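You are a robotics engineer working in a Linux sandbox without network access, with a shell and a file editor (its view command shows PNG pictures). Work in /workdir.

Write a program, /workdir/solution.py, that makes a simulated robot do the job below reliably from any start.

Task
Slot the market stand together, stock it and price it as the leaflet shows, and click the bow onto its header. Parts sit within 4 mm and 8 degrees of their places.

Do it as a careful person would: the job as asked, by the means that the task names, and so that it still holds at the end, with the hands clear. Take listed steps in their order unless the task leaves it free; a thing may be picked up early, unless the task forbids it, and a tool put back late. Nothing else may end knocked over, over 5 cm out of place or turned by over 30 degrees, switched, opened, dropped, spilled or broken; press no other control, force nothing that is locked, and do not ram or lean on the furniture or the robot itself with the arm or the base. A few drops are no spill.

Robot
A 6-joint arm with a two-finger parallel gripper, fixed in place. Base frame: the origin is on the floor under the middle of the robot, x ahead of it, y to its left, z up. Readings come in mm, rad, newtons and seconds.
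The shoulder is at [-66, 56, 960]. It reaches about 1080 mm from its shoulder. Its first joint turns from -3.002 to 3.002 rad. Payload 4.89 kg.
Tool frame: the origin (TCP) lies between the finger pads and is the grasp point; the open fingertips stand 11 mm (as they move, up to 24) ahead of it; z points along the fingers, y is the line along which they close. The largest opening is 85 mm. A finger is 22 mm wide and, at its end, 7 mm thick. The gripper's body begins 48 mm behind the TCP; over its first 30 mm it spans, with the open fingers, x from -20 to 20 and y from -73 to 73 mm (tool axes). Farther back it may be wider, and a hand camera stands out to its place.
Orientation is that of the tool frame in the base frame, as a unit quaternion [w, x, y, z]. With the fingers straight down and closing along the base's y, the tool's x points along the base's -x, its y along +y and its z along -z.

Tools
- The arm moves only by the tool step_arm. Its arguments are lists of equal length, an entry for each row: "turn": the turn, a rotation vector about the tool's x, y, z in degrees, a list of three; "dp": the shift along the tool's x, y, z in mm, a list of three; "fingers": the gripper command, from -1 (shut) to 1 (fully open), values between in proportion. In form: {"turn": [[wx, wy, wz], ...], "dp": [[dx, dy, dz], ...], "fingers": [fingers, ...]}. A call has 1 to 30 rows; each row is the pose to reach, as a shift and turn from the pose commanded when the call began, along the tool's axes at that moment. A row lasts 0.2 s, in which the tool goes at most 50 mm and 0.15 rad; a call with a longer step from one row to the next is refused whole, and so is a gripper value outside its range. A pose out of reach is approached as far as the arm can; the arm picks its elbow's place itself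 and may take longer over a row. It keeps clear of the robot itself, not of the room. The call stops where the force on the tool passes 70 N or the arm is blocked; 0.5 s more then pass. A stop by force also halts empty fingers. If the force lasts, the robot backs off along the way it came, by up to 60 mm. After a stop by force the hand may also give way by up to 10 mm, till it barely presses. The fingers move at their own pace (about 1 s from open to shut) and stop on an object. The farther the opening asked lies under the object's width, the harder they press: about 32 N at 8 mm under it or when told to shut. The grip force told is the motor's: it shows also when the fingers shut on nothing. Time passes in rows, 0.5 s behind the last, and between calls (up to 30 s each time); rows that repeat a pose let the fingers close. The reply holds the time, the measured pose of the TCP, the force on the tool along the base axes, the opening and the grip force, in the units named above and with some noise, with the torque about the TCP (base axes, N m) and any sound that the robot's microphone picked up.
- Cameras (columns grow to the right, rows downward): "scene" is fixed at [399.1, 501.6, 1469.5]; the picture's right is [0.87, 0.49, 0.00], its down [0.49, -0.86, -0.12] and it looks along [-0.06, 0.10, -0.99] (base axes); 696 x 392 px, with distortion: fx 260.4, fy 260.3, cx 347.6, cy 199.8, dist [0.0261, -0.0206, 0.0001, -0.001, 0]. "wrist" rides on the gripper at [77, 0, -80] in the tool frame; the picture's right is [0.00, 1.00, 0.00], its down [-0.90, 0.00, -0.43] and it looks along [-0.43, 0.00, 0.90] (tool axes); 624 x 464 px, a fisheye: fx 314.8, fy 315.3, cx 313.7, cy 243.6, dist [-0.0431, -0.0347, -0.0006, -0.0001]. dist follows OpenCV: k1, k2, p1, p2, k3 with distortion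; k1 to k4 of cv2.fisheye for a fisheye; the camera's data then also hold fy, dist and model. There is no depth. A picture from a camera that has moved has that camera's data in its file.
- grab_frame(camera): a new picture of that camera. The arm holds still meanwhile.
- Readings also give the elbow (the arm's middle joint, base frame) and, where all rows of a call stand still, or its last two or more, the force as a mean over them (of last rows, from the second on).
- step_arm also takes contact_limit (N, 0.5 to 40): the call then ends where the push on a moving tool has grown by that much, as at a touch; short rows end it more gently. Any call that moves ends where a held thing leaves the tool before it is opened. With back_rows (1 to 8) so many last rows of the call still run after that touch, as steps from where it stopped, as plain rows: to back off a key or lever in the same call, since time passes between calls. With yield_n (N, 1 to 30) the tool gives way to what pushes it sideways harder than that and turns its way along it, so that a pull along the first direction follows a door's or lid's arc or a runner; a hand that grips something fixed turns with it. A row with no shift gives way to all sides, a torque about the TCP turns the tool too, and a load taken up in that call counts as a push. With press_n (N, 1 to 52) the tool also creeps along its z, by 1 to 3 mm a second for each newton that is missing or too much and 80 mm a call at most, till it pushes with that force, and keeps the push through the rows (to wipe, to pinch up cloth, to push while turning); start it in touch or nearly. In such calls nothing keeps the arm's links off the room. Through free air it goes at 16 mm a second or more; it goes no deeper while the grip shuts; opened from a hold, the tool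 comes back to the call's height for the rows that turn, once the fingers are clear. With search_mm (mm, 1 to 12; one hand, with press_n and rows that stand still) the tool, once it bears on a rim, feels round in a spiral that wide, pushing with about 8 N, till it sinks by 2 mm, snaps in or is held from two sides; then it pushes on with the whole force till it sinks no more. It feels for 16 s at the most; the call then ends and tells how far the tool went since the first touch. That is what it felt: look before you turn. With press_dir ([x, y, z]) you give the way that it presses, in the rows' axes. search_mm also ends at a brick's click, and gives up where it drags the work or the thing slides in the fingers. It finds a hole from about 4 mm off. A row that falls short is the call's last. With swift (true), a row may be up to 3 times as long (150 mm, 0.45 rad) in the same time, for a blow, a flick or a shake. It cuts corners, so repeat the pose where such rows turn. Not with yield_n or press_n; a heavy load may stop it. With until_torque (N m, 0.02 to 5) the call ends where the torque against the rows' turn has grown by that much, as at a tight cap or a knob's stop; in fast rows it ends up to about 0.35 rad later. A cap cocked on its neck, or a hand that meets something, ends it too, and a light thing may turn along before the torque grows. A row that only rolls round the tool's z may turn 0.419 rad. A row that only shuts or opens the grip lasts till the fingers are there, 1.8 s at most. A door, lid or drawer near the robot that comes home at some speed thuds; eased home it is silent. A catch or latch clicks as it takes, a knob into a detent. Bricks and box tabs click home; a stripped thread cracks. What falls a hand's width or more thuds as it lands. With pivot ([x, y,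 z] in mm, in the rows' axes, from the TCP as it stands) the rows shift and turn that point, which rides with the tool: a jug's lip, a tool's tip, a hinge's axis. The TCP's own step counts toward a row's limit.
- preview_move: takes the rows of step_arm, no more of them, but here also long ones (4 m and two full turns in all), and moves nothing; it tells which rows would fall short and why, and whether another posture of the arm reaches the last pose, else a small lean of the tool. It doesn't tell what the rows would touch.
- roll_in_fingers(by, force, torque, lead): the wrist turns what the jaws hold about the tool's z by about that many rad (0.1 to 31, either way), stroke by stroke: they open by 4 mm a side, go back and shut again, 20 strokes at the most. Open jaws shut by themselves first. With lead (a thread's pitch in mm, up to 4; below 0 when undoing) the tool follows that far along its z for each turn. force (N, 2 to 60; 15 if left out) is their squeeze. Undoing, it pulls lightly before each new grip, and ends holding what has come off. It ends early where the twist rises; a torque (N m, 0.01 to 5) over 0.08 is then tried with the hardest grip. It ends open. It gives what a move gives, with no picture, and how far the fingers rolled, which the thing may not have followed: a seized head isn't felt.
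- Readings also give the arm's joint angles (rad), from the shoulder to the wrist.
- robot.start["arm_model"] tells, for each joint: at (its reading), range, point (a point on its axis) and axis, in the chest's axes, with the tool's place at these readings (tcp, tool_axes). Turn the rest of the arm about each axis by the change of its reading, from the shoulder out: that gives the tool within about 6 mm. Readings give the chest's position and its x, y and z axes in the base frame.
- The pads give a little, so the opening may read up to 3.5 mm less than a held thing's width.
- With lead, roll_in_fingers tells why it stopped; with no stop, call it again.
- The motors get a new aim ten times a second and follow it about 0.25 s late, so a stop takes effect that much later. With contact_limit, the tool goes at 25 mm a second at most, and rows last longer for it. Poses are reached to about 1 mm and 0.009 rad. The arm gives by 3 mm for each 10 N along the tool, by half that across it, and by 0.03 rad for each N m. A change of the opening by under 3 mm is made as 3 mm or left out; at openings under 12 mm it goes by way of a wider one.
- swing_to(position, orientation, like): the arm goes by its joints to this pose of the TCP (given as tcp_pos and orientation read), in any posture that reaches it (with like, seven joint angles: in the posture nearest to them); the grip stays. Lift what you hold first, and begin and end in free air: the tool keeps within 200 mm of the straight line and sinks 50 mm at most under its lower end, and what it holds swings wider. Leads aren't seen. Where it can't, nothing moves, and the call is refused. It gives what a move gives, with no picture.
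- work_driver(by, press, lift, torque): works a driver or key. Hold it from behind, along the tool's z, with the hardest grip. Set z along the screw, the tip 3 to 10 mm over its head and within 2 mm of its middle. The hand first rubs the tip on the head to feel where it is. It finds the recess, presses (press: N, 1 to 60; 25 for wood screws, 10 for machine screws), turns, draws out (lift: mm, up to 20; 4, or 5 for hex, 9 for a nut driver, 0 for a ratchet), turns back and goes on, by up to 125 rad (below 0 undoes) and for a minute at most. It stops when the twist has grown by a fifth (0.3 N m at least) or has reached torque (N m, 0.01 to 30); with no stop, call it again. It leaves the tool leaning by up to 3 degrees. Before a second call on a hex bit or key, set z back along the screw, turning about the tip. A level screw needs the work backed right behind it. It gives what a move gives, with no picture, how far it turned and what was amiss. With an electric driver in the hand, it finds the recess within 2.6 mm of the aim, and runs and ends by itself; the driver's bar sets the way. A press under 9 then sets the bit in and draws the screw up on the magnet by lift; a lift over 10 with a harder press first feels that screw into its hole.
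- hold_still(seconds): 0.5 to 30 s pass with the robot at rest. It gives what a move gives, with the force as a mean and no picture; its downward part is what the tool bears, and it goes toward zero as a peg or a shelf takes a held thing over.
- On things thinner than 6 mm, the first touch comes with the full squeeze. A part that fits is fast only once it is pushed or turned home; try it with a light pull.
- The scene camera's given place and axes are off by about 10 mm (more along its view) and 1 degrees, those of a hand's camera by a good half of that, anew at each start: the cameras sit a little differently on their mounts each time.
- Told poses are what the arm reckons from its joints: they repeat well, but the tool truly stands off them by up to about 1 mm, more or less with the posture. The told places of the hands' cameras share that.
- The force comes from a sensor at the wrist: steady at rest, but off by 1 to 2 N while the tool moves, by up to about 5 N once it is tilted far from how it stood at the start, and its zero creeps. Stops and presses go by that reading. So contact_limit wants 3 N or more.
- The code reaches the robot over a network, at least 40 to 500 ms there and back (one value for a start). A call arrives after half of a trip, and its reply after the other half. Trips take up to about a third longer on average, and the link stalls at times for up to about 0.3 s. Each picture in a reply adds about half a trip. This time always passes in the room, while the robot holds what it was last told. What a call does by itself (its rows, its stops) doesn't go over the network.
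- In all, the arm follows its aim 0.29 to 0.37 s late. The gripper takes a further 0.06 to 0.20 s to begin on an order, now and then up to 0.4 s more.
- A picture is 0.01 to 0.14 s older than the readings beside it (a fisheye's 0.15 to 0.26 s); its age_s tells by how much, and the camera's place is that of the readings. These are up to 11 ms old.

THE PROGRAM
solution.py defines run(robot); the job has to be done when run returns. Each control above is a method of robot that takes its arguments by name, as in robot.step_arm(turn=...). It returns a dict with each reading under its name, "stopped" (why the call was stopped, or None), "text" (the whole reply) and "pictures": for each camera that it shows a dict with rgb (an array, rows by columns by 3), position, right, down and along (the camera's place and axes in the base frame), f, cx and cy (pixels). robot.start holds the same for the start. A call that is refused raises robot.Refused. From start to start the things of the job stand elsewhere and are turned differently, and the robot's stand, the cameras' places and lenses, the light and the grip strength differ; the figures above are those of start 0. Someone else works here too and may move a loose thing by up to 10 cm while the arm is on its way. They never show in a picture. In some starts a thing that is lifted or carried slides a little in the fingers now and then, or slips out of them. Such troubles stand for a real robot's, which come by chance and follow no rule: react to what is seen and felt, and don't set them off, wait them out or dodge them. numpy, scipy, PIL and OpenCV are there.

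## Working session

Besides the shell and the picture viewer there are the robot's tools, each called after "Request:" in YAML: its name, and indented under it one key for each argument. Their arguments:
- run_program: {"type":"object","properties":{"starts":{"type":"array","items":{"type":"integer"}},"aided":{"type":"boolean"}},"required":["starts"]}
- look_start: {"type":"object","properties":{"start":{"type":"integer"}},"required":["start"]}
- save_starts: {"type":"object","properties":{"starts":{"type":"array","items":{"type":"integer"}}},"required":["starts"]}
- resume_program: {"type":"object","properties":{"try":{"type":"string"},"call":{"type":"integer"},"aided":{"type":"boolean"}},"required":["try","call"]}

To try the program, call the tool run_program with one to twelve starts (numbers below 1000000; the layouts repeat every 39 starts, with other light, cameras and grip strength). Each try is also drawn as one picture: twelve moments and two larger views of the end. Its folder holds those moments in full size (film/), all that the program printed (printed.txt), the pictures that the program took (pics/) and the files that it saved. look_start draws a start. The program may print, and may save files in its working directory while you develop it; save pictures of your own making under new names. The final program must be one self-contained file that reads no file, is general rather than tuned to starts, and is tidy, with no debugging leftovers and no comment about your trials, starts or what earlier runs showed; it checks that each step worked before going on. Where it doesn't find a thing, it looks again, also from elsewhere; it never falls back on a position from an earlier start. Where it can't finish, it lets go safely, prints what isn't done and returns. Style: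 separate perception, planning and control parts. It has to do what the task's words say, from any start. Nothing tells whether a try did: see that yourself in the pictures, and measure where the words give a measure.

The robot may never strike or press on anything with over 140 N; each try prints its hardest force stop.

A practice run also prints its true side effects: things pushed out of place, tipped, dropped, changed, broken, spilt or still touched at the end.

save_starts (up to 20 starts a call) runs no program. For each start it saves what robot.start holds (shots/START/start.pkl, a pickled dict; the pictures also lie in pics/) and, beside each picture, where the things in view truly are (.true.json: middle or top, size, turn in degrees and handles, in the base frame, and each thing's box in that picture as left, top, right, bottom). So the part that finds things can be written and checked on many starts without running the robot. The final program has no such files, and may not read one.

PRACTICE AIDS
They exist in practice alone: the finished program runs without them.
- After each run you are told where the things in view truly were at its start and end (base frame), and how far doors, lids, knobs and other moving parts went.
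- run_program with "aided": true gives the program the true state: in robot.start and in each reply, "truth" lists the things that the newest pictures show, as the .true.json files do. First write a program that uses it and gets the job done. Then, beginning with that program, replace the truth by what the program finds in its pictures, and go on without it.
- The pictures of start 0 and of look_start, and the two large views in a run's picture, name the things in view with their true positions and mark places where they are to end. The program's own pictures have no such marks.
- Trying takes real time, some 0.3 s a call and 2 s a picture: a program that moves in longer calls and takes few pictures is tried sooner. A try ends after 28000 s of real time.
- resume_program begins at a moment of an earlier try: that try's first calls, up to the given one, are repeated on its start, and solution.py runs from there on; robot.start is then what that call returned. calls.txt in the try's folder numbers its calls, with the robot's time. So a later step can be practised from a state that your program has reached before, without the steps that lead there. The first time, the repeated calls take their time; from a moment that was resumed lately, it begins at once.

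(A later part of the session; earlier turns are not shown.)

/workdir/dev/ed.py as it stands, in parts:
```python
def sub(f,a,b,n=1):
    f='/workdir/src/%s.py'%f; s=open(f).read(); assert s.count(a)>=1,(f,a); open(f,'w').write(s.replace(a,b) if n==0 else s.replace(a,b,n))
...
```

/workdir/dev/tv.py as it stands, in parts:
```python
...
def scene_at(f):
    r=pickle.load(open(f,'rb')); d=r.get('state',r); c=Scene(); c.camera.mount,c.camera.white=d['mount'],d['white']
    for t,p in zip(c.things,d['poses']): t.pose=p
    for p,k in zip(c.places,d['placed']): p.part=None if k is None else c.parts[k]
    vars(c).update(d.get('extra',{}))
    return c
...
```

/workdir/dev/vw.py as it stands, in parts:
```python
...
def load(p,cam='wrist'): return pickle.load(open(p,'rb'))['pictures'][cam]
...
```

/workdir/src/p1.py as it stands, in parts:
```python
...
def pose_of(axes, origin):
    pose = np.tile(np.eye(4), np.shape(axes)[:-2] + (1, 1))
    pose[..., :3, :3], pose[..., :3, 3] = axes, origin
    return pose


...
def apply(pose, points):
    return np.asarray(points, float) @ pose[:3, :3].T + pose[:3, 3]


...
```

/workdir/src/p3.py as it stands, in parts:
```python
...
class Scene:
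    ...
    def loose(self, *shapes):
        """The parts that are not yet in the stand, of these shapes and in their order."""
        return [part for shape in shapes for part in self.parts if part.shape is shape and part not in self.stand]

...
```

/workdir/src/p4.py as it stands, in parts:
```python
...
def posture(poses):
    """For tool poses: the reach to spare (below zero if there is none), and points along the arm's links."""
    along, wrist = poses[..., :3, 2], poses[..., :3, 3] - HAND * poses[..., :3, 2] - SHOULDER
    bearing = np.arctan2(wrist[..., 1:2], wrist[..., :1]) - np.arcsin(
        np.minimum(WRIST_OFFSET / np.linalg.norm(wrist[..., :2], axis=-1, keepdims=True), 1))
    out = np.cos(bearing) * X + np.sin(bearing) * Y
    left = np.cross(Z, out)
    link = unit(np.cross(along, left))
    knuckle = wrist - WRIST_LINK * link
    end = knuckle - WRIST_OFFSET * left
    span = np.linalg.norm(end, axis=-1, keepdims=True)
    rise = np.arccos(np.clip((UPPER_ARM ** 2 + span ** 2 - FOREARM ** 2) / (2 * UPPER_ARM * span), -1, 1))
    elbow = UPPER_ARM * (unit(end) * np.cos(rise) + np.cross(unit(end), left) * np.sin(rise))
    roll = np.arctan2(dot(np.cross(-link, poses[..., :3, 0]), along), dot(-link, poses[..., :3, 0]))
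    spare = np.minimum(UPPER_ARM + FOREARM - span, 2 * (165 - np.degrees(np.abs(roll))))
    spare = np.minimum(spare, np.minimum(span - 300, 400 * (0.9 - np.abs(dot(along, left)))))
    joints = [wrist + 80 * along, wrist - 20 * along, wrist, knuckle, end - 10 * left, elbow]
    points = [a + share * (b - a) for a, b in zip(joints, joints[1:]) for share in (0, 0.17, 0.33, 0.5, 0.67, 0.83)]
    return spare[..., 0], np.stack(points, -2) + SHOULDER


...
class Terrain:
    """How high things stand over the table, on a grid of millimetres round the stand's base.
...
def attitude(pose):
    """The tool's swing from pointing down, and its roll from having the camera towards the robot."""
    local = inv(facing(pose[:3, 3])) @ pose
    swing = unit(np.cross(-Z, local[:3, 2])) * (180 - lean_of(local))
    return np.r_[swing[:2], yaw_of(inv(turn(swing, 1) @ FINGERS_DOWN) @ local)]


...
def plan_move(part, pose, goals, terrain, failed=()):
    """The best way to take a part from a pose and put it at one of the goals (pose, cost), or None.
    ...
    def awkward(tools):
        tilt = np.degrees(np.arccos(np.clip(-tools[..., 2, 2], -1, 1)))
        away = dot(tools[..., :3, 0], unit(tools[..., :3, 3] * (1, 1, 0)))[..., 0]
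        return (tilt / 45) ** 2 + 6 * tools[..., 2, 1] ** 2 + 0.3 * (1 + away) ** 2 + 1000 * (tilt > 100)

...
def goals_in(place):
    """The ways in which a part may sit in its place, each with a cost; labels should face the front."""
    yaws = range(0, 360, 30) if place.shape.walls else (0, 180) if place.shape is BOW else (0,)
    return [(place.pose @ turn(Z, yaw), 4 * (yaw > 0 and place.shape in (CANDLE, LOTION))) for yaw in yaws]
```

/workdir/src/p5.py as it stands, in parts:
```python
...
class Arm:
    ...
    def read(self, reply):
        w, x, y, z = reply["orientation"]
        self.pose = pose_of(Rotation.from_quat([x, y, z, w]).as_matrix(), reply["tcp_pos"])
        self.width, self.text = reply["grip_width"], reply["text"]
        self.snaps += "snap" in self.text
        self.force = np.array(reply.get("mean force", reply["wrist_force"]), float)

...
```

```bash
cd /workdir && sed -n 331,470p src/p6.py; cat dev/rec.py; cat dev/mk.sh; cat dev/sum.py; cat dev/pm.py; cat dev/tv.py
```

```text
        way = (self.tray_home - self.scene.tray.pose)[:3, 3]
        if np.linalg.norm(way) > 30:
            self.round_up()
            self.slide(self.scene.tray, self.scene.tray_load, way)

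    def move(self, part, plan, place, wary):
        """Takes a part and puts it at the plan's goal, which is in a place or (with None) on a free spot.

        While wary, a part that can't be made out between the fingers is not carried on.
        """
        note('MOVE', part.name, 'cost %.1f' % plan.cost, apply(plan.grip, [0, 0, tip_depth(plan.width)]).round(), plan.lean, plan.opening, attitude(plan.goal @ plan.grip).round(), '' if place else 'REST')  #DEV
        entry, variant = HANDLING[part.shape].entry, place and inv(place.pose) @ plan.goal
        least = wary * (0.45 if part.shape is BOW else 0.3 if part.shape.walls else 0)
        self.take(part, plan)
        up = (part.pose @ leaning(plan.lean))[:3, 2] if plan.lean else Z
        self.go([shift(16 * up) @ self.arm.aim], 6)
        self.sight()
        over = raised(plan.goal @ self.grip, entry + 18)
        self.travel(over if posture(over)[0] > 4 else raised(over, -10))
        self.sight(place, least)
        if place is None:
            self.lower(plan.goal @ self.grip, 4)
        elif part.shape is BOW:
            self.click(place, variant)
        else:
            self.seat(place, variant)
        self.let_go(part)
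        part.pose = place.pose @ variant if place else plan.goal

    def inspect(self, part, place):
        """Whether a part sits in its place, as seen from the front or, if that leaves a doubt, from more sides."""
        span = 200 if part.shape.high[0] < 50 and part.shape is not SIDE else 300
        scene, expected, pictures = self.scene, part.pose, []
        for views in ([(0, 40)], [(-60, 15), (50, 30)]):
            part.pose = expected
            pictures += self.look_at([(part.middle, span, *view) for view in views])
            scene.track_stand(pictures)
            misfit = scene.misfit(part, place, pictures)
            if misfit and (part.shape is BOW or misfit[0] < 3.4 and misfit[1] < 7):
                part.pose = expected
                scene.confirm(part, pictures, 0.4)
                scene.audit(pictures, part)
                return True
        if misfit is None:
            scene.lose(part)
        return False

    def choose(self, place, parts):
        """The part to move next, its plan, and the place that this fills, unless it is only set down for a new grip."""
        failed, goals = self.failed_grasps, goals_in(place)
        moves = [(plan_move(part, part.pose, goals, self.terrain(part), failed), part, place) for part in parts]
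        for part in parts:
            if part.shape not in RACKS and all(plan is None or plan.cost > 14 for plan, *_ in moves):
                moves.append((plan_regrip(part, goals, self.scene.tray, self.terrain(part), failed), part, None))
        moves = [move for move in moves if move[0]]
        if not moves:
            raise Setback("there is no way to take it")
        return min(moves, key=lambda move: move[0].cost)

    def try_to_fill(self, place, wary):
        scene = self.scene
        parts = [part for part in scene.loose(place.shape) if part.colour == place.colour]
        self.round_up(parts)
        parts = [part for part in parts if part.pose is not None]
        if not parts:
            raise Setback("it was not found")
        for part in parts:
            if part.shape is not BOW and distance(part.pose, place.pose) < 3 and self.inspect(part, place):
                place.part = part
                return
        plan, part, target = self.choose(place, parts)
        self.move(part, plan, target, wary)
        if target and self.inspect(part, place):
            place.part = part

    def persist(self, name, step, tries, done=lambda: True):
        """Repeats a step, given the number of the try, till it is done; returns why it isn't, else None."""
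        reasons = []
        for attempt in range(tries):
            try:
                step(attempt)
                if done():
                    return None
                reasons.append("it does not sit right")
            except Setback as setback:
                reasons.append(str(setback))
                if self.held:
                    self.put_back()
            note('SET', name, reasons[-1])  #DEV
            if reasons.count("it was not found") + reasons.count("there is no way to take it") > 1:
                break
        return reasons[-1]

    def fill(self, place):
        """Gets a fitting part into a place; returns why that failed, else None."""
        self.failed_grasps = []
        if place.shape in (STRIP, HEADER) or place.name == "middle shelf":
            self.persist("reach", lambda _: self.bring_within_reach(place), 2)
        return self.persist(place.name, lambda attempt: self.try_to_fill(place, attempt < 2), 8, lambda: place.part)

    def review(self):
        """Looks the stand over from three sides, and empties the places whose goods or cards have been upset."""
        scene, spot = self.scene, apply(self.scene.base.pose, (0, 0, 110))
        pictures = self.look_at([(spot, 300, -50, 20), (spot, 300, 40, 30), (spot, 300, 0, 50)])
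        scene.track_stand(pictures, 2)
        for place in scene.places:
            if place.part and (place.shape.walls or place.shape is CARD):
                part, expected = place.part, place.part.pose
                misfit = scene.misfit(part, place, pictures)
                if not misfit or misfit[0] > 3.4 or misfit[1] > 7:
                    part.pose, place.part = expected, None

    def build(self):
        """Fills the places in the leaflet's order; returns what is left undone, with the reasons."""
        places, undone = self.scene.places, {}
        for _ in range(2):
            for _ in range(2 * len(places)):
                place = next((p for p in places if p.part is None and p.name not in undone), None)
                if place is None:
                    break
                reason = self.fill(place) if all(s.part for s in place.supports) else "what it rests on is missing"
                if reason:
                    undone[place.name] = reason
            self.persist("review", lambda _: self.review(), 2)
            if all(place.part for place in places):
                break
        self.persist("tray", lambda _: self.return_tray(), 3)
        return {place.name: undone.get(place.name, "it does not sit right") for place in places if place.part is None}


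def run(robot):
    worker = Worker(robot)
    reason = worker.persist("survey", lambda _: worker.survey(), 3)
    undone = {"the whole stand": reason} if reason else worker.build()
    for name, reason in undone.items():
        print(f"Not done: {name}, as {reason}.")
        note('SET not done', name, reason)  #DEV


# ---- development recorder ----
import pickle as _pickle, re as _re, base64 as _b64, os as _os
_LOG = open('log.txt', 'w')
def note(*a):
    print(*a, file=_LOG); _LOG.flush()
np.set_printoptions(suppress=True, precision=1, linewidth=200)
def show(T, ref=np.eye(4)):
    D = inv(ref) @ T; return '%s %s' % (D[:3, 3].round(1), rotation_between(np.eye(4), D).round(1))
class _Recorder:
    def __init__(s, robot):
        s.r = robot; s.start = robot.start; s.Refused = robot.Refused; s.last = robot.start; s.n = 0; s.k = globals().get('_CALL0', 0)
        s.f = open('steps.txt', 'w'); s.truth = robot.start.get('truth'); s.hook = globals().get('_HOOK')
    def step_arm(s, **kw):
        if s.hook: kw = s.hook(s, kw) or kw
        s.last = r = s.r.step_arm(**kw); s.k += 1
        print(s.k, r['time'], 'rows', len(kw['dp']), np.round(kw['dp'][-1], 1), np.round(kw['turn'][-1], 1), round(kw['fingers'][-1], 2),
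              {k: v for k, v in kw.items() if k not in ('dp', 'turn', 'fingers', 'press_dir')} or '', '->', r['tcp_pos'], r['wrist_force'], r['moment'], r['grip_width'], r['finger_force'], (r['stopped'] or '')[:50], np.round(r['joint angles'], 2).tolist(), r['elbow'], file=s.f, flush=True)
        for l in r['text'].split('\n'):
            if not _re.match('hardest|stops so|time|tcp_pos|orient|wrist_force|moment|grip_w|finger_f|joint|elbow|chest|mean f', l) and 'changed by as much' not in l:
                note('!! call', s.k, r['time'], r['tcp_pos'], r['grip_width'], l[:200])
        return r
    def grab_frame(s, camera):
        r = s.r.grab_frame(camera=camera); s.k += 1
        w, x, y, z = s.last['orientation']; s.truth = r.get('truth')
        d = dict(r); d['pose'] = (np.array(s.last['tcp_pos']), Rotation.from_quat([x, y, z, w]).as_matrix(), s.last['grip_width'])
        if s.worker: d['state'] = _state(s.worker)
        _pickle.dump(d, open('p%03d.pkl' % s.n, 'wb')); note('   pic', s.n, 'call', s.k, 't', s.last['time']); s.n += 1
        return r
    worker = None
def _state(w):
    c = w.scene
    return dict(mount=c.camera.mount, white=c.camera.white, poses=[t.pose for t in c.things], opening=w.arm.opening, home=w.tray_home, astray=[t.astray for t in c.things],
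                placed=[None if p.part is None else c.parts.index(p.part) for p in c.places],
                extra={k: v for k, v in vars(c).items() if k in globals().get('_KEEP', ('homes', 'clutter'))})
def _restore(w, d):
    c = w.scene; c.camera.mount, c.camera.white, w.arm.opening = d['mount'], d['white'], d['opening']
    for t, p in zip(c.things, d['poses']): t.pose = p
    for p, k in zip(c.places, d['placed']): p.part = None if k is None else c.parts[k]
    w.tray_home = d.get('home', c.tray.pose)
    for t, a in zip(c.things, d.get('astray', ())): t.astray = a
_init, _fill, _survey = Worker.__init__, Worker.fill, Worker.survey
def _winit(w, robot):
    _init(w, robot); robot.worker = w
def _wfill(w, place):
    if not _re.search(globals().get('_ONLY', ''), place.name): return 'skipped'
    _pickle.dump(_state(w), open('s%04d.pkl' % w.robot.k, 'wb')); note('FILL', place.name, 'after call', w.robot.k)
    return _fill(w, place)
def _wsurvey(w):
    if '_STATE' in globals(): _restore(w, _pickle.loads(_b64.b64decode(_STATE)))
    else: _survey(w)
Worker.__init__, Worker.fill, Worker.survey = _winit, _wfill, _wsurvey
_review = Worker.review
def _wreview(w):
    if '_ONLY' not in globals(): note('final review'); _review(w)
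Worker.review = _wreview
_run = run
def run(robot):
    import time, traceback
    t0 = time.process_time(); r = _Recorder(robot)
    try: _run(r)
    except Exception: note(traceback.format_exc()); print(traceback.format_exc()[-500:])
    if r.worker: _pickle.dump(_state(r.worker), open('s%04d.pkl' % r.k, 'wb'))
    print('calls', r.k, 'pics', r.n, 'cpu', round(time.process_time() - t0), 'time', r.last['time'])
#!/bin/bash
# dev build: sources + optional experiment + recorder.  STATE=runs/X/sNNNN.pkl resumes, ONLY=regex limits places
cd /workdir; { cat src/p[1-9].py $@
[ -n "$STATE" ] && python - <<PY
import base64,pickle,re
d=pickle.load(open("$STATE",'rb')); d=d.get('state',d)
print("\n_STATE = %r\n_CALL0 = %d"%(base64.b64encode(pickle.dumps(d)).decode(), int("${CALL:-0}") or int(re.findall(r'(\d+)\.pkl',"$STATE")[0])))
PY
[ -n "$ONLY" ] && echo -e "\n_ONLY = '$ONLY'"
cat dev/rec.py; } > solution.py; python -c "import ast;ast.parse(open('solution.py').read())"
import sys,re,os
# one line per move that was not plain; ALL=1 prints all
for run in sys.argv[1:]:
    print('==',run); o=''; L=[]; rev=False
    for l in open('/workdir/runs/%s/log.txt'%run):
        l=l.rstrip(); s=l.strip(); s2=re.sub(r'\s+',' ',s).replace('[ ','[')
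        if s.startswith('MOVE'): rev=False; L.append(o); o=re.sub(r'(\.\d)\d+',r'\1',s2[5:]).replace('cost ','c').replace('.]',']').replace('. ',' ')
        elif s.startswith('gripped'): o+=' g'+s2.split(' [')[0].split()[-1]
        elif s.startswith('in hand'):
            v=[float(x) for x in re.findall(r'-?\d+\.\d*',s2)]
            if max(abs(v[1]),abs(v[3]))>3 or abs(v[5])>5 or v[0]<.3 or 'bow' in o[:4]: o+=' H%.2f(%.0f,%.0f,%.0f)'%(v[0],v[1],v[3],v[5])
        elif s.startswith('seat'): o+=' |'+s.split()[3]
        elif s.startswith('wiggle'): o+=' w'+s.split()[1]
        elif s.startswith('firm'): o+=' f'+s.split()[1]
        elif s.startswith('final'): rev=True
        elif s.startswith('FILL'): rev=False
        elif s.startswith('misfit'):
            m=re.sub(r'^misfit \D+','',s2).replace('None ',''); v=[float(x) for x in re.findall(r'-?\d+\.\d*',m)]
            bad=v[0]<.3 or sum(x*x for x in v[-6:-3])**.5>2.5 or max(map(abs,v[-3:-1]))>4
            if bad: o+=(' R:'+s2.split()[1]+s2.split()[2] if rev else '')+' M'+m
        elif re.search('hardest|stops so',s): pass
        elif 'leant' in s: o+=' LEANT'*('LEANT' not in o)
        elif s.startswith('!!') and 'snap' in s: o+=' snap'
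        elif s.startswith('!!'): L.append(o); o='   '+s2[3:100]
        elif re.match(r'DROP|PULL|Traceback|SET|File|\w*Error',s): L.append(o); o='   '+s2[:130]
    L.append(o)
    n=0
    for o in L:
        if o and (os.environ.get('ALL') or not re.match(r'^[a-z ]+ c\d\.\d \[[^]]*\] -?[\d.]+ [\d.]+ \[[^]]*\] g[\d.]+ \|[-\d.]+( w[-\d.]+)* f[-\d.]+$',o)):
            n+=1
            if n<int(os.environ.get('MAX',16)): print(o[:260])
exec(open('/workdir/dev/tv.py').read())
# usage: run k k k : plain pictures, with the outlines of the named things if N is set
run=sys.argv[1]; ims=[]; S=float(os.environ.get('S',.7))
for k in map(int,sys.argv[2:]):
    c=scene_at(pf(run,k)); p=loadp(pf(run,k),c.camera); ts=[t for t in c.things if any(n in t.name for n in os.environ.get('N','#').split(',')) and t.pose is not None]
    im=draw(p,c.things,ts or [Thing('',CARD)],S).copy(); cv2.putText(im,str(k),(5,20),0,.7,(255,255,0),2); ims.append(im)
n=3 if len(ims)!=4 else 2
while len(ims)%n and len(ims)>n: ims.append(0*ims[0])
cv2.imwrite('view/m.png',np.vstack([np.hstack(ims[i:i+n]) for i in range(0,len(ims),n)]))
import sys,pickle,glob,time,os
for f in sorted(glob.glob('/workdir/src/p[1-9].py')): exec(compile(open(f).read(),f,'exec'))
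np.set_printoptions(suppress=True,precision=2,linewidth=200)
U=np.array([1,-1,0])/2**.5; V=np.array([1,1,0])/2**.5
CAM_IN_HAND=pose_of(np.column_stack([[0,1,0],unit([-0.903,0,-0.4296]),unit([-0.4296,0,0.903])]),[77,0,-80.])
def loadp(f,cam,w=85):
    r=pickle.load(open(f,'rb')); d=r['pictures']['wrist']
    if 'pose' in r: hand=pose_of(r['pose'][1],r['pose'][0]); w=r['pose'][2]
    else: hand=pose_of(np.column_stack([d['right'],d['down'],d['along']]),d['position'])@inv(CAM_IN_HAND)
    p=Picture(d,cam,hand,w); p.truth=r.get('truth'); p.file=f; p.rgb=d['rgb']; return p
def draw(p,things,marks=None,s=2,skin=False):
    im=cv2.resize(np.clip(p.image[:,:,::-1]*1.15,0,255).astype(np.uint8),None,fx=s,fy=s,interpolation=cv2.INTER_CUBIC)
    for t in marks or things:
        if t.pose is None: continue
        e=Edges(p,t,things,3,t.pose)
        sup=(e.weights*np.exp(-.5*(e.offsets/.7)**2)).max(1) if len(e.offsets) else []
        for q,k in zip(e.pixels,sup): cv2.circle(im,tuple(((q+.5)*s*16-8).astype(int)),16,(0,255,0) if k>.4 else (0,0,255),-1,cv2.LINE_AA,4)
    return im[::-1,::-1]
def tpose(t,shape):
    return shift(t['centre'])@turn(Z,t['yaw'])@shift(-shape.middle)
def show(T,ref=np.eye(4)):
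    D=inv(ref)@T; return '%s %s'%(D[:3,3].round(2),rotation_between(np.eye(4),D).round(2))
def note(*a): print(*a)
def scene_at(f):
    r=pickle.load(open(f,'rb')); d=r.get('state',r); c=Scene(); c.camera.mount,c.camera.white=d['mount'],d['white']
    for t,p in zip(c.things,d['poses']): t.pose=p
    for p,k in zip(c.places,d['placed']): p.part=None if k is None else c.parts[k]
    vars(c).update(d.get('extra',{}))
    return c
def pf(run,k): return '/workdir/runs/%s/p%03d.pkl'%(run,k)
def truth_off(p,t):
    if not p.truth: return None
    b=min(p.truth,key=lambda q:np.linalg.norm(q['centre']-t.middle)); return (t.pose[:3,:3].T@(t.middle-b['centre'])).round(1)
```

```bash
cd /workdir && ls runs | tr '\n' ' '; echo; grep -r "^DROP" runs/*/*/log.txt runs/*/log.txt 2>/dev/null | cut -c1-170; grep -h "leant" runs/036/*/log.txt | head -3 | cut -c1-250; ls dev; ls runs/036 runs/036/* | head -30
```

```text
002_start1 004_start16 005_start16 006_start16 007_start16 008_start16 009_start16 010_start16 011_start16 012_start16 013_start16 014_start16 015_start16 016_start16 017_start16 018_start16 019_start16 020_start16 021_start16 022_start133 022_start172 022_start211 022_start250 022_start55 022_start94 023_start10 023_start19 023_start22 023_start26 023_start27 023_start28 023_start29 023_start3 023_start31 023_start34 023_start38 023_start9 024_start16 025_start1016 026_start1016 027_start1016 028_start1017 028_start1029 029_start1056 029_start1068 030_start1056 031_start1056 032_start1056 033_start1056 034_start1201 034_start1220 034_start1270 034_start1315 034_start1351 034_start1401 034_start1442 034_start1452 034_start1502 034_start1551 035_start1502 036_start1201 036_start1351 036_start1502 036_start1551 037_start1351 
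runs/025_start1016/log.txt:DROP front shelf [-221.3  -48.9   68.6] [ -0.    0.2 -10.6]
runs/025_start1016/log.txt:DROP front shelf [-251.2  -46.1   34.2] [-0.  -0.2 -9.1]
runs/025_start1016/log.txt:DROP front shelf [-150.3  -61.2   91.6] [  0.    0.3 -17.9]
runs/034_start1351/log.txt:DROP bow [ 423.7 -105.6   40.4] [-56.5  83.8 -79. ]
runs/034_start1442/log.txt:DROP back shelf [-330.9  120.9   35.6] [ -3.3  -6.5 163.2]
runs/034_start1502/log.txt:DROP header [ 61.4  72.8 211.5] [1.1 0.7 1. ]
runs/034_start1551/log.txt:DROP green lotion [416.1 147.4  78.1] [-0.  -0.1 -5.7]
runs/036_start1201/log.txt:DROP bow [ 508.7 -121.5   28.8] [ 34.1 -93.9 -96. ]
runs/036_start1502/log.txt:DROP middle shelf [-244.9  -92.    81.2] [-0.1  0.1  1.4]
runs/036_start1551/log.txt:DROP pink lotion [-23.4  60.1 160.3] [ 0.6 -0.4 -0. ]
balls.npy
balls.py
bowsdf.npy
cal0.py
cams.pkl
carve.py
cols.pkl
dims.py
e1.py
e2.py
e3.py
e4.py
e5.py
ed.py
lay.py
lib0.py
lib1.py
m16.npy
mk.sh
mont.py
mount16.npy
pm.py
reach.py
rec.py
sum.py
t1.py
t10.py
t11.py
t12.py
t13.py
t14.py
t15.py
t16.py
t17.py
t18.py
t19.py
t2.py
t20.py
t21.py
t22.py
t23.py
t24.py
t25.py
t26.py
t27.py
t28.py
t29.py
t3.py
t30.py
t4.py
t5.py
t6.py
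t7.py
t8.py
t9.py
track.py
tray16.npy
tv.py
vw.py
x1.pygrep: runs/036/*/log.txt: No such file or directory
ls: cannot access 'runs/036': No such file or directory
ls: cannot access 'runs/036/*': No such file or directory
```

```bash
cd /workdir && grep -h "leant" runs/036_*/log.txt | head -3 | cut -c1-300; for r in 034_start1442 034_start1502 034_start1551 036_start1502 036_start1551 025_start1016; do echo == $r; grep -E "^(MOVE|DROP|PULL)" runs/$r/log.txt | awk '{printf "%s%s_%s ", ($1=="DROP"?"**DROP:":""), $2, $3}'; echo; grep -E "^!!" runs/$r/log.txt | grep -v snap | head -4 | cut -c1-200; done; cat dev/t26.py; cat dev/t24.py | head -40; cat dev/lay.py | head -30
```

```text
!! call 802 1202.2 [371.8, 777.2, 1049.9] 78.4 the forearm leant on something, up to 17 N
!! call 803 1203.8 [372.9, 778.5, 1052.1] 78.4 the forearm leant on something, up to 18 N
!! call 804 1205.2 [371.9, 777.6, 1050.1] 78.4 the forearm leant on something, up to 20 N
== 034_start1442
right_side left_side name_strip name_strip middle_shelf middle_shelf front_shelf back_shelf **DROP:back_shelf back_shelf back_shelf pink_fizzer blue_fizzer yellow_fizzer green_candle orange_candle purple_candle blue_lotion pink_lotion green_lotion green_lotion yellow_card green_card green_card blue_card header_cost bow_cost 
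!! call 247 396.6 [288.8, 921.9, 815.9] 0.0 stopped in row 5: the held thing left the tool; the commanded pose is now the measured one
!! call 248 397.8 [288.8, 921.9, 858.4] 0.0 stopped in row 2: the held thing left the tool; the commanded pose is now the measured one
== 034_start1502
left_side right_side name_strip name_strip middle_shelf middle_shelf front_shelf back_shelf pink_fizzer blue_fizzer yellow_fizzer green_candle orange_candle purple_candle blue_lotion pink_lotion green_lotion yellow_card green_card blue_card header_cost **DROP:header_[ 
!! call 583 888.2 [624.9, 483.8, 971.2] 8.0 heard: thud
!! call 584 891.2 [578.2, 618.8, 1032.1] 0.0 heard: thud, thud, thud, thud
!! call 584 891.2 [578.2, 618.8, 1032.1] 0.0 stopped in row 13: the held thing left the tool; the commanded pose is now the measured one
!! call 585 892.3 [578.2, 618.9, 1032.1] 0.0 heard: thud
== 034_start1551
right_side left_side name_strip middle_shelf middle_shelf front_shelf back_shelf pink_fizzer blue_fizzer yellow_fizzer yellow_fizzer green_candle orange_candle purple_candle blue_lotion pink_lotion green_lotion green_lotion **DROP:green_lotion green_lotion yellow_card green_card blue_card header_cost 
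!! call 563 826.3 [822.6, 506.8, 887.5] 0.0 stopped in row 4: the held thing left the tool; the commanded pose is now the measured one
== 036_start1502
left_side right_side name_strip middle_shelf **DROP:middle_shelf front_shelf front_shelf back_shelf pink_fizzer blue_fizzer yellow_fizzer green_candle orange_candle purple_candle yellow_card yellow_card green_card header_cost bow_cost 
!! call 157 239.0 [270.5, 746.1, 862.3] 26.9 stopped in row 9: the held thing left the tool; the commanded pose is now the measured one
== 036_start1551
right_side left_side name_strip middle_shelf middle_shelf front_shelf back_shelf pink_fizzer blue_fizzer yellow_fizzer yellow_fizzer green_candle orange_candle purple_candle blue_lotion pink_lotion **DROP:pink_lotion green_lotion yellow_card green_card blue_card header_cost bow_cost 
!! call 532 770.1 [422.0, 711.2, 1116.1] 84.7 heard: thud
== 025_start1016
right_side left_side name_strip name_strip name_strip name_strip front_shelf **DROP:front_shelf front_shelf **DROP:front_shelf front_shelf **DROP:front_shelf 
!! call 250 447.8 [113.1, 766.3, 849.4] stopped in row 8: the held thing left the tool; the commanded pose is now the measured one
!! call 286 504.2 [91.6, 787.5, 815.1] stopped in row 1: the held thing left the tool; the commanded pose is now the measured one
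!! call 323 571.9 [193.0, 660.9, 879.9] stopped in row 9: the held thing left the tool; the commanded pose is now the measured one
exec(open('/workdir/dev/tv.py').read())
def tl(T): return '(%d,%d,%d)'%tuple(attitude(T))
for run in sys.argv[1:]:
  f=sorted(glob.glob('runs/%s/s0*.pkl'%run))[2]
  for name,k in (('strip',2),('header',-2)):
    for tray in (0,20,35,45):
      for stand in ((0,) if k==2 else (0,40)):
        c=scene_at(f); t=c.parts[k]; pl=c.places[k]; G=pl.pose@shift(0,-stand,0)
        for x in [c.tray]+c.loose(STRIP,HEADER,CARD,FIZZER,CANDLE,LOTION,BOW): x.pose=shift(-tray*c.tray.pose[:3,1])@x.pose
        T=Terrain(c.base,c.tray,[x for x in c.things if x is not t] if k==2 else [c.leaflet]); p=plan_move(t,t.pose,[(G,0)],T)
        print(run,name,tray,stand,None if p is None else ('c%.1f'%p.cost,apply(p.grip,[0,0,tip_depth(p.width)]).round(),int(p.lean),round(p.opening),tl(t.pose@leaning(p.lean)@p.grip),round(float(posture(t.pose@leaning(p.lean)@p.grip)[0])),round(float(posture(raised(G@p.grip,47))[0]))))
      if run!=sys.argv[1]: break
exec(open('/workdir/dev/tv.py').read())
import re
# at the first in-hand picture of each carry: model minus truth, and what the fit corrected
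for run in sys.argv[1:]:
    L=open('runs/%s/log.txt'%run).read().split('\n'); first=False; o=[]
    for i,l in enumerate(L):
        if l.startswith('MOVE'): name=l[5:].split(' cost')[0]; first=True
        if 'in hand' in l and first:
            first=False; k=[int(m.split()[1]) for m in L[i-3:i] if m.startswith('   pic')][-1]
            c=scene_at(pf(run,k)); p=loadp(pf(run,k),c.camera); t=min([t for t in c.parts if t.pose is not None],key=lambda t:(t.name!=name,np.linalg.norm(t.middle-p.hand[:3,3])))
            d=truth_off(p,t); fitd=np.array(re.findall(r'-?\d+\.\d*',l)[1:7],float)
            if (np.abs(d).max()>2.2 and np.abs(d).max()<28) or np.abs(fitd).max()>2.2: o.append('%s p%d true%s fit%s %s'%(name,k,d if np.abs(d).max()<28 else '?',fitd[[0,2,4]],l.split()[2]))
    print(run,*o,sep='\n   ')
import json,glob,numpy as np
def layout(n):
    seen={}
    for f in glob.glob('/workdir/shots/%d/pics/*.true.json'%n):
        for t in json.load(open(f))['things']: seen[(t['name'],tuple(t['centre']))]=t
    return list(seen.values())
if __name__=='__main__':
    U=np.array([1,-1,0])/2**.5; V=np.array([1,1,0])/2**.5
    names=set()
    for n in range(39):
        L=layout(n); s=''
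        for key in ('base','header','strip','stepped','shelf'):
            for t in L:
                if key in t['name']: s+=' %s(%d,%d,%d)'%(key[:2],U@t['centre'],V@t['centre'],t['yaw']+45)
        g=[round(t['yaw']+45) for t in L if any(k in t['name'] for k in('fizzer','candle','lotion'))]
        print(n,s,g)
        names|={t['name'] for t in L}
    print(names)
```

```bash
cd /workdir && cat runs/036_start1551/printed.txt | head -20; ls runs/036_start1551 | grep -v pkl; for r in runs/0{22,23,28,29,34}_*; do echo -n "$(basename $r): "; python - <<E
import re
n=0;mx=0
for l in open('$r/log.txt'):
    if 'in hand' in l:
        v=[float(x) for x in re.findall(r'-?\d+\.\d*',l)]
        if len(v)>3 and (abs(v[1])>3 or abs(v[3])>3): n+=1
print(n,end='; ')
E
done
```

```text
Not done: pink lotion, as there is no way to take it.
calls 846 pics 169 cpu 64 time 1226.2
calls.txt
film
film.png
log.txt
pics
printed.txt
solution.py
steps.txt
022_start133: 022_start172: 022_start211: 022_start250: 022_start55: 022_start94: 023_start10: 0; 023_start19: 0; 023_start22: 0; 023_start26: 0; 023_start27: 0; 023_start28: 0; 023_start29: 0; 023_start3: 0; 023_start31: 0; 023_start34: 0; 023_start38: 0; 023_start9: 0; 028_start1017: 0; 028_start1029: 0; 029_start1056: 0; 029_start1068: 0; 034_start1201: 0; 034_start1220: 0; 034_start1270: 0; 034_start1315: 1; 034_start1351: 1; 034_start1401: 1; 034_start1442: 2; 034_start1452: 0; 034_start1502: 0; 034_start1551: 0; Traceback (most recent call last):
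  File "<stdin>", line 3, in <module>
FileNotFoundError: [Errno 2] No such file or directory: 'runs/022_start133/log.txt'
Traceback (most recent call last):
  File "<stdin>", line 3, in <module>
FileNotFoundError: [Errno 2] No such file or directory: 'runs/022_start172/log.txt'
Traceback (most recent call last):
  File "<stdin>", line 3, in <module>
FileNotFoundError: [Errno 2] No such file or directory: 'runs/022_start211/log.txt'
Traceback (most recent call last):
  File "<stdin>", line 3, in <module>
FileNotFoundError: [Errno 2] No such file or directory: 'runs/022_start250/log.txt'
Traceback (most recent call last):
  File "<stdin>", line 3, in <module>
FileNotFoundError: [Errno 2] No such file or directory: 'runs/022_start55/log.txt'
Traceback (most recent call last):
  File "<stdin>", line 3, in <module>
FileNotFoundError: [Errno 2] No such file or directory: 'runs/022_start94/log.txt'
```

```bash
cd /workdir && rm -rf src_bak_037 && cp -r src src_bak_037 && cat dev/ed.py && cat > dev/t31.py <<'E'
exec(open('/workdir/dev/tv.py').read())
import re
# plan costs at every fill of the runs, for two link radii
note=lambda *a:None
for run in sys.argv[1:]:
    o=[]
    for l in open('runs/%s/log.txt'%run):
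        m=re.match(r'FILL (.*) after call (\d+)',l)
        if not m: continue
        c=scene_at('runs/%s/s%04d.pkl'%(run,int(m[2]))); pl=next(p for p in c.places if p.name==m[1])
        parts=[t for t in c.loose(pl.shape) if t.colour==pl.colour and t.pose is not None]; r=[]
        if pl.shape.walls and 'green' not in pl.name: continue
        for LINK_RADIUS in (52,72):
            ps=[plan_move(t,t.pose,goals_in(pl),Terrain(c.base,c.tray,[x for x in c.things if x is not t])) for t in parts]
            r.append(min([p.cost for p in ps if p]+[99]))
        if abs(r[0]-r[1])>.3 or r[1]>9: o.append('%s %.1f>%.1f'%(m[1],*r))
    print(run,*o,sep='; ')
E
timeout 570 python dev/t31.py 034_start1201 034_start1220 034_start1270 034_start1315 034_start1351 034_start1401 034_start1442 034_start1452 036_start1551 036_start1201
```

```text
def sub(f,a,b,n=1):
    f='/workdir/src/%s.py'%f; s=open(f).read(); assert s.count(a)>=1,(f,a); open(f,'w').write(s.replace(a,b) if n==0 else s.replace(a,b,n))
def between(f,a,b,new):
    f='/workdir/src/%s.py'%f; s=open(f).read(); i=s.index(a); j=len(s) if b is None else s.index(b,i); open(f,'w').write(s[:i]+new+s[j:])
034_start1201; name strip 99.0>99.0; back shelf 5.3>99.0; header 99.0>99.0
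034_start1220; back shelf 6.3>99.0; bow 5.0>99.0
034_start1270; back shelf 1.3>99.0
034_start1315; back shelf 5.8>99.0
034_start1351; back shelf 1.7>2.7; bow 3.8>4.3
034_start1401
034_start1442; back shelf 3.7>99.0; bow 4.7>99.0
034_start1452; front shelf 5.7>7.9
036_start1551; back shelf 3.8>99.0; bow 6.9>99.0
036_start1201; name strip 99.0>99.0; back shelf 5.3>99.0; header 99.0>99.0; bow 6.1>99.0
```

```bash
cd /workdir && grep -n "leant" runs/036_start1351/log.txt runs/037_start1351/log.txt | cut -c1-170 | head -30; grep -E "^(798|799|80[0-4]) " runs/036_start1351/steps.txt | cut -c1-220; cat runs/037_start1351/printed.txt | head -30 | cut -c1-250; cat runs/037_start1351/steps.txt 2>/dev/null| head -8 | cut -c1-300
```

```text
runs/036_start1351/log.txt:516:!! call 802 1202.2 [371.8, 777.2, 1049.9] 78.4 the forearm leant on something, up to 17 N
runs/036_start1351/log.txt:518:!! call 803 1203.8 [372.9, 778.5, 1052.1] 78.4 the forearm leant on something, up to 18 N
runs/036_start1351/log.txt:519:!! call 804 1205.2 [371.9, 777.6, 1050.1] 78.4 the forearm leant on something, up to 20 N
runs/036_start1351/log.txt:521:!! call 805 1206.9 [373.4, 777.7, 1052.5] 78.4 the forearm leant on something, up to 20 N
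runs/036_start1351/log.txt:522:!! call 806 1208.3 [373.2, 776.2, 1050.2] 78.4 the forearm leant on something, up to 20 N
runs/036_start1351/log.txt:524:!! call 807 1210.1 [371.8, 779.8, 1052.3] 78.4 the forearm leant on something, up to 20 N
runs/036_start1351/log.txt:525:!! call 808 1211.5 [371.0, 778.3, 1050.1] 78.4 the forearm leant on something, up to 22 N
runs/036_start1351/log.txt:527:!! call 809 1213.4 [374.7, 776.8, 1053.0] 78.4 the forearm leant on something, up to 22 N
runs/036_start1351/log.txt:528:!! call 810 1214.8 [374.4, 775.3, 1050.3] 78.4 the forearm leant on something, up to 17 N
runs/036_start1351/log.txt:530:!! call 811 1216.8 [371.0, 780.7, 1052.8] 78.4 the forearm leant on something, up to 18 N
runs/036_start1351/log.txt:531:!! call 812 1218.2 [369.7, 779.8, 1050.5] 78.4 the forearm leant on something, up to 25 N
runs/036_start1351/log.txt:533:!! call 813 1219.5 [372.1, 781.7, 1057.6] 78.4 the forearm leant on something, up to 25 N
runs/036_start1351/log.txt:577:!! call 910 1381.7 [370.2, 776.4, 1064.4] 78.4 the forearm leant on something, up to 12 N
runs/036_start1351/log.txt:578:!! call 911 1382.7 [370.5, 776.2, 1064.3] 78.4 the forearm leant on something, up to 13 N
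runs/036_start1351/log.txt:579:!! call 912 1383.7 [370.6, 776.2, 1064.3] 78.4 the forearm leant on something, up to 13 N
runs/036_start1351/log.txt:580:!! call 913 1385.1 [369.9, 775.9, 1065.2] 78.4 the forearm leant on something, up to 28 N
runs/036_start1351/log.txt:582:!! call 914 1386.1 [370.0, 776.9, 1068.7] 78.4 the forearm leant on something, up to 19 N
runs/036_start1351/log.txt:587:!! call 917 1388.5 [370.6, 775.3, 1068.3] 78.4 the forearm leant on something, up to 21 N
runs/036_start1351/log.txt:588:!! call 918 1389.5 [370.4, 775.4, 1068.2] 78.4 the forearm leant on something, up to 22 N
runs/036_start1351/log.txt:589:!! call 919 1390.5 [370.9, 775.9, 1067.6] 78.4 the forearm leant on something, up to 23 N
runs/036_start1351/log.txt:590:!! call 920 1393.4 [372.0, 773.0, 1077.9] 78.4 the forearm leant on something, up to 109 N
runs/036_start1351/log.txt:594:!! call 921 1395.3 [372.2, 772.6, 1108.3] 78.4 the forearm leant on something, up to 6 N
runs/036_start1351/log.txt:698:!! call 971 1494.2 [365.3, 772.0, 1070.1] 78.0 the forearm leant on something, up to 46 N
runs/036_start1351/log.txt:701:!! call 972 1495.2 [365.5, 772.1, 1070.3] 78.4 the forearm leant on something, up to 46 N
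runs/036_start1351/log.txt:704:!! call 973 1496.2 [365.5, 772.1, 1070.3] 78.4 the forearm leant on something, up to 46 N
runs/036_start1351/log.txt:707:!! call 974 1498.3 [364.5, 770.9, 1071.2] 78.4 the forearm leant on something, up to 136 N
runs/036_start1351/log.txt:711:!! call 975 1499.8 [364.5, 772.0, 1078.3] 78.4 the forearm leant on something, up to 60 N
runs/036_start1351/log.txt:714:!! call 976 1506.7 [458.1, 519.6, 825.1] 78.4 the forearm leant on something, up to 29 N
798 1195.0 rows 1 [ 1.  -0.  -0.1] [0. 0. 0.] 0.51  -> [371.1, 778.1, 1066.1] [-2.0, -1.0, 1.1] [-0.12, 0.15, -0.13] 78.4 33.8 
799 1196.5 rows 5 [19.3 -0.1 -2.1] [0. 0. 0.] 0.51 {'contact_limit': 3} -> [370.8, 777.7, 1057.5] [-3.2, -2.7, 1.6] [-0.25, 0.24, -0.04] 78.4 33.8 stopped in row 4: the force on the tool changed by
800 1199.2 rows 9 [ 0.2 -0.6  1.9] [-0.  -0.7 -0.1] 0.51 {'press_n': 4} -> [371.4, 777.6, 1057.3] [-5.2, -4.3, 4.0] [-0.25, 0.3, -0.05] 78.4 33.8 
801 1200.4 rows 2 [-1.8 -0.1  1.8] [-0.  -0.3 -0.1] 0.51  -> [372.8, 778.3, 1057.5] [-6.0, -4.2, 0.8] [-0.22, 0.25, -0.14] 78.4 34.0 
802 1202.2 rows 5 [17.5 -0.  -2.1] [0. 0. 0.] 0.51 {'contact_limit': 20} -> [371.8, 777.2, 1049.9] [-8.5, -6.3, 13.4] [-0.39, 0.27, 0.02] 78.4 34.0 
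803 1203.8 rows 4 [-11.9   0.    1.4] [0. 0. 0.] 0.51  -> [372.9, 778.5, 1052.1] [-6.0, -4.8, 1.3] [-0.27, 0.28, -0.07] 78.4 33.6 
804 1205.2 rows 3 [11.9 -0.  -1.4] [0. 0. 0.] 0.51 {'contact_limit': 20} -> [371.9, 777.6, 1050.1] [-7.4, -6.8, 12.3] [-0.4, 0.3, 0.03] 78.4 33.6 
[370.4, 776.2, 1064.1] [0.712, -0.244, 0.591, 0.29] [1.127, 0.976, 0.0, 1.375, 4.117, 1.915, -0.072] [205.0, 321.0, 1197.8]grep: runs/037_start1351/log.txt: No such file or directory
```

```bash
cd /workdir && cat > dev/t32.py <<'E'
exec(open('/workdir/dev/tv.py').read())
f=sorted(glob.glob('runs/036_start1351/s0*.pkl'))[-2]; print(f); c=scene_at(f)
w,x,y,z=0.712,-0.244,0.591,0.29
for tcp in ([370.4,776.2,1064.1],[371.8,777.2,1053]):
    T=pose_of(Rotation.from_quat([x,y,z,w]).as_matrix(),tcp); P=posture(T)[1]; print(attitude(T))
    for i,p in enumerate(P):
        if 10<i<28 and i%2==0:
            d=sorted((np.linalg.norm(apply(t.pose,t.shape.skin)-p,axis=1).min().round(),t.name) for t in c.stand)[:2]
            print(i,apply(inv(c.base.pose),p).round(),d)
import pickle
s=pickle.load(open('shots/0/start.pkl','rb')); print(s['arm_model'])
E
python dev/t32.py 2>&1 | cut -c1-1500; grep -n -B12 -A3 "call 910 " runs/036_start1351/log.txt | cut -c1-160
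```

```text
runs/036_start1351/s0667.pkl
[ 94.5  -34.2   19.62]
12 [  -0. -137.  260.] [(np.float64(169.0), 'orange candle'), (np.float64(170.0), 'purple candle')]
14 [  -2. -131.  228.] [(np.float64(142.0), 'orange candle'), (np.float64(144.0), 'purple candle')]
16 [  -5. -125.  194.] [(np.float64(114.0), 'blue fizzer'), (np.float64(116.0), 'yellow fizzer')]
18 [  -7. -119.  162.] [(np.float64(83.0), 'blue fizzer'), (np.float64(86.0), 'yellow fizzer')]
20 [  38. -103.  162.] [(np.float64(70.0), 'yellow card'), (np.float64(74.0), 'yellow fizzer')]
22 [ 84. -86. 162.] [(np.float64(63.0), 'yellow card'), (np.float64(80.0), 'green card')]
24 [129. -70. 162.] [(np.float64(68.0), 'yellow card'), (np.float64(71.0), 'green card')]
26 [ 157. -158.  253.] [(np.float64(183.0), 'yellow card'), (np.float64(196.0), 'green card')]
[ 94.54 -34.11  19.57]
12 [  -0. -135.  249.] [(np.float64(160.0), 'orange candle'), (np.float64(161.0), 'purple candle')]
14 [  -2. -129.  216.] [(np.float64(134.0), 'orange candle'), (np.float64(136.0), 'blue fizzer')]
16 [  -4. -123.  183.] [(np.float64(104.0), 'blue fizzer'), (np.float64(106.0), 'yellow fizzer')]
18 [  -7. -117.  151.] [(np.float64(73.0), 'blue fizzer'), (np.float64(77.0), 'yellow fizzer')]
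20 [  38. -101.  151.] [(np.float64(60.0), 'yellow card'), (np.float64(64.0), 'yellow fizzer')]
22 [ 84. -85. 151.] [(np.float64(52.0), 'yellow card'), (np.float64(75.0), 'green card')]
24 [129. -69. 151.] [(np.float64(58.0), 'yellow card'), (np.float64(66.0), 'back shelf')]
26 [ 156. -155.  243.] [(np.float64(173.0), 'yellow card'), (np.float64(188.0), 'green card')]
{'at': [1.15471, -0.0356, 0.0, 1.74358, 1.70728, 1.57027, 1.15558], 'range': [[-2.96706, 2.96706], [-1.65806, 1.95477], [0.0, 0.0], [0.03491, 2.86234], [-1.15192, 4.76475], [-2.96706, 2.96706], [-3.05433, 3.05433]], 'point': [[60.0, 0.0, 0.0], [-66.2, 55.8, 0.0], [-66.2, 55.8, 0.0], [47.5, -11.0, 424.7], [204.4, 344.2, 371.2], [88.3, 395.5, 371.2], [128.6, 486.9, 271.1]], 'axis': [[0.0, 0.0, 1.0], [-0.9147, 0.4042, 0.0], [0.0, 0.0, 0.0], [-0.9147, 0.4042, 0.0], [0.9147, -0.4042, 0.0], [-0.4042, -0.9147, 0.0006], [-0.0008, -0.0004, -1.0]], 'slides': [False, False, False, False, False, False, False], 'tcp': [128.5, 486.9, 129.0], 'tool_axes': [[-1.0, 0.0009, 0.0008], [0.0009, 1.0, -0.0004], [-0.0008, -0.0004, -1.0]]}
565-   pic 149 call 894 t 1353.1
566-  confirm bow 0.28 0.96 [-1.   0.7  1.5] [0.1 0.1 0.7]
567-   pic 150 call 898 t 1357.2
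568-  confirm bow 0.29 0.94 [ 1.1 -1.2 -0.7] [-1.7 -1.5  1.1]
569-  confirm bow 0.29 0.94 [-0.  -0.1 -0.1] [-0.3 -0.1  0.2]
570-  gripped bow 66.5 [ 0.1  0.1 -2. ] [0.  0.2 0.1]
571-   pic 151 call 903 t 1362.7
572-  in hand 0.47 [-4.8  0.3 -8.7] [-0.   5.   0.1] 0.33 0.47 0.22 0.16
573-   pic 152 call 909 t 1380.0
574-  in hand 0.65 [ 0.7 -0.2  0.4] [-0.   0.6 -0.1] 0.65 0.66
575-  confirm header 0.94 0.77 [ 0. -0.  0.] [ 0. -0. -0.]
576-  place moved [ 0.1 -0.6  0. ] [ 0.  -0.  -0.1]
577:!! call 910 1381.7 [370.2, 776.4, 1064.4] 78.4 the forearm leant on something, up to 12 N
578-!! call 911 1382.7 [370.5, 776.2, 1064.3] 78.4 the forearm leant on something, up to 13 N
579-!! call 912 1383.7 [370.6, 776.2, 1064.3] 78.4 the forearm leant on something, up to 13 N
580-!! call 913 1385.1 [369.9, 775.9, 1065.2] 78.4 the forearm leant on something, up to 28 N
```

```bash
cd /workdir && python - <<'E'
exec(open('/workdir/dev/ed.py').read())
sub('p4',"joints = [wrist + 80 * along, wrist - 20 * along, wrist, knuckle, end - 10 * left, elbow]","joints = [wrist + 80 * along, wrist - 20 * along, wrist, knuckle - 30 * link, end - 20 * left, elbow]")
sub('p4',"return (tilt / 45) ** 2 + 6 * tools[..., 2, 1] ** 2 + 0.3 * (1 + away) ** 2 + 1000 * (tilt > 100)",
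"return ((tilt / 45) ** 2 + ((tilt - 62).clip(0) / 8) ** 2 + 1000 * (tilt > 100)\n                + 6 * tools[..., 2, 1] ** 2 + 0.3 * (1 + away) ** 2)")
E
sed -i 's/(52,72)/(52,56)/; s/r\[1\]>9/r[1]>6/' dev/t31.py; timeout 570 python dev/t31.py 034_start1201 034_start1220 034_start1270 034_start1315 034_start1351 034_start1401 034_start1442 034_start1452 036_start1551 036_start1201; grep -h "^MOVE bow\|^MOVE back" runs/03[46]_*/log.txt | cut -c1-100
```

```text
034_start1201; name strip 99.0>99.0; back shelf 5.3>6.1; header 99.0>99.0
034_start1220; name strip 8.8>8.8; back shelf 6.3>6.3; bow 99.0>99.0
034_start1270; name strip 8.8>8.8
034_start1315; name strip 8.9>8.9; back shelf 6.5>6.7
034_start1351; name strip 8.7>8.7; bow 12.5>12.5
034_start1401; name strip 8.9>8.9
034_start1442; name strip 8.9>8.9; back shelf 4.5>8.0; bow 17.0>17.0
034_start1452; name strip 8.8>8.8; middle shelf 7.9>7.9
036_start1551; name strip 8.9>8.9; back shelf 3.8>4.6; bow 7.1>7.9
036_start1201; name strip 99.0>99.0; back shelf 5.3>6.1; header 99.0>99.0; bow 14.4>18.9
MOVE back shelf cost 0.5 [0. 0. 1.] 0 70.0 [ 0. -0. 99.]
MOVE back shelf cost 5.5 [17.  0.  2.] 9 65.12868930080461 [  5.  19. -75.]
MOVE bow cost 5.0 [ 0. -9. 39.] 0.0 85 [ 91. -25.  15.]
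MOVE back shelf cost 1.3 [18.  0.  1.] 0 65.0 [  4.  14. -73.]
MOVE bow cost 0.1 [ 0.  0. 29.] 0 85 [-0.  0. 17.]
MOVE back shelf cost 0.5 [0. 0. 1.] 0 70.0 [  0.  -0. 105.]
MOVE bow cost 0.1 [ 0.  0. 29.] 0 85 [ 0. -0. 12.]
MOVE back shelf cost 3.1 [0. 0. 1.] 9 68.12868930080461 [  0.  -0. -68.]
MOVE bow cost 3.8 [ 0.  9. 36.] 0.0 85 [ 75. -27.  20.]
MOVE bow cost 6.2 [ 0. -4. 37.] 0.0 85 [ 66. -24.  20.]
MOVE back shelf cost 4.4 [20.  0.  1.] 6 72.09056926535307 [  0.  -0. -77.]
MOVE bow cost 5.3 [ 0.  3. 36.] 0.0 85 [ 58. -15.  14.]
MOVE back shelf cost 3.7 [-17.   0.   2.] -9 73.12868930080461 [ -2. -20.  97.]
MOVE back shelf cost 6.0 [-37.   0.   2.] -9 73.12868930080461 [ -3. -20.  98.]
MOVE back shelf cost 0.5 [0. 0. 1.] 0 70.0 [  0.  -0. -85.]
MOVE bow cost 4.7 [ 0. -9. 38.] 0.0 85 [90. -8.  5.]
MOVE back shelf cost 5.7 [-3.  0.  5.] 9 68.12868930080461 [  8.  18. -65.]
MOVE bow cost 0.1 [ 0.  0. 29.] 0 85 [-0.  0. 20.]
MOVE back shelf cost 3.1 [18.  0.  1.] 6 72.09056926535307 [  1.  15. -86.]
MOVE back shelf cost 3.8 [17.  0.  2.] 9 73.12868930080461 [  3.  20. -80.]
MOVE back shelf cost 5.3 [17.  0.  2.] 9 73.12868930080461 [  3.  20. -83.] 
MOVE bow cost 6.2 [ 0. -3. 36.] 0.0 85 [59. -9.  9.] 
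MOVE back shelf cost 3.1 [0. 0. 1.] 9 68.12868930080461 [  0.  -0. -68.] 
MOVE bow cost 4.7 [ 0. -9. 38.] 0.0 85 [ 85. -30.  20.] 
MOVE bow cost 8.2 [ 0. -4. 38.] 0.0 85 [ 89. -32.  20.] 
MOVE bow cost 8.3 [ 0. -4. 38.] 0.0 85 [ 89. -32.  20.] 
MOVE bow cost 4.3 [ 0.  9. 37.] 0.0 85 [ 80. -29.  20.] 
MOVE bow cost 4.7 [ 0.  9. 38.] 0.0 85 [ 85. -30.  20.] 
MOVE bow cost 4.7 [ 0.  9. 38.] 0.0 85 [ 85. -30.  20.] 
MOVE bow cost 4.8 [ 0. -9. 38.] 0.0 85 [ 85. -31.  20.] 
MOVE back shelf cost 2.7 [-4.  0.  2.] 3 71.04671912485888 [  3.  30. -84.] 
MOVE bow cost 0.1 [ 0. -1. 29.] 0 85 [ 5. -1.  6.] 
MOVE back shelf cost 3.8 [17.  0.  2.] 9 73.12868930080461 [  4.  20. -79.] 
MOVE bow cost 4.0 [ 0. -9. 36.] 0.0 85 [ 73. -16.  12.] 
```

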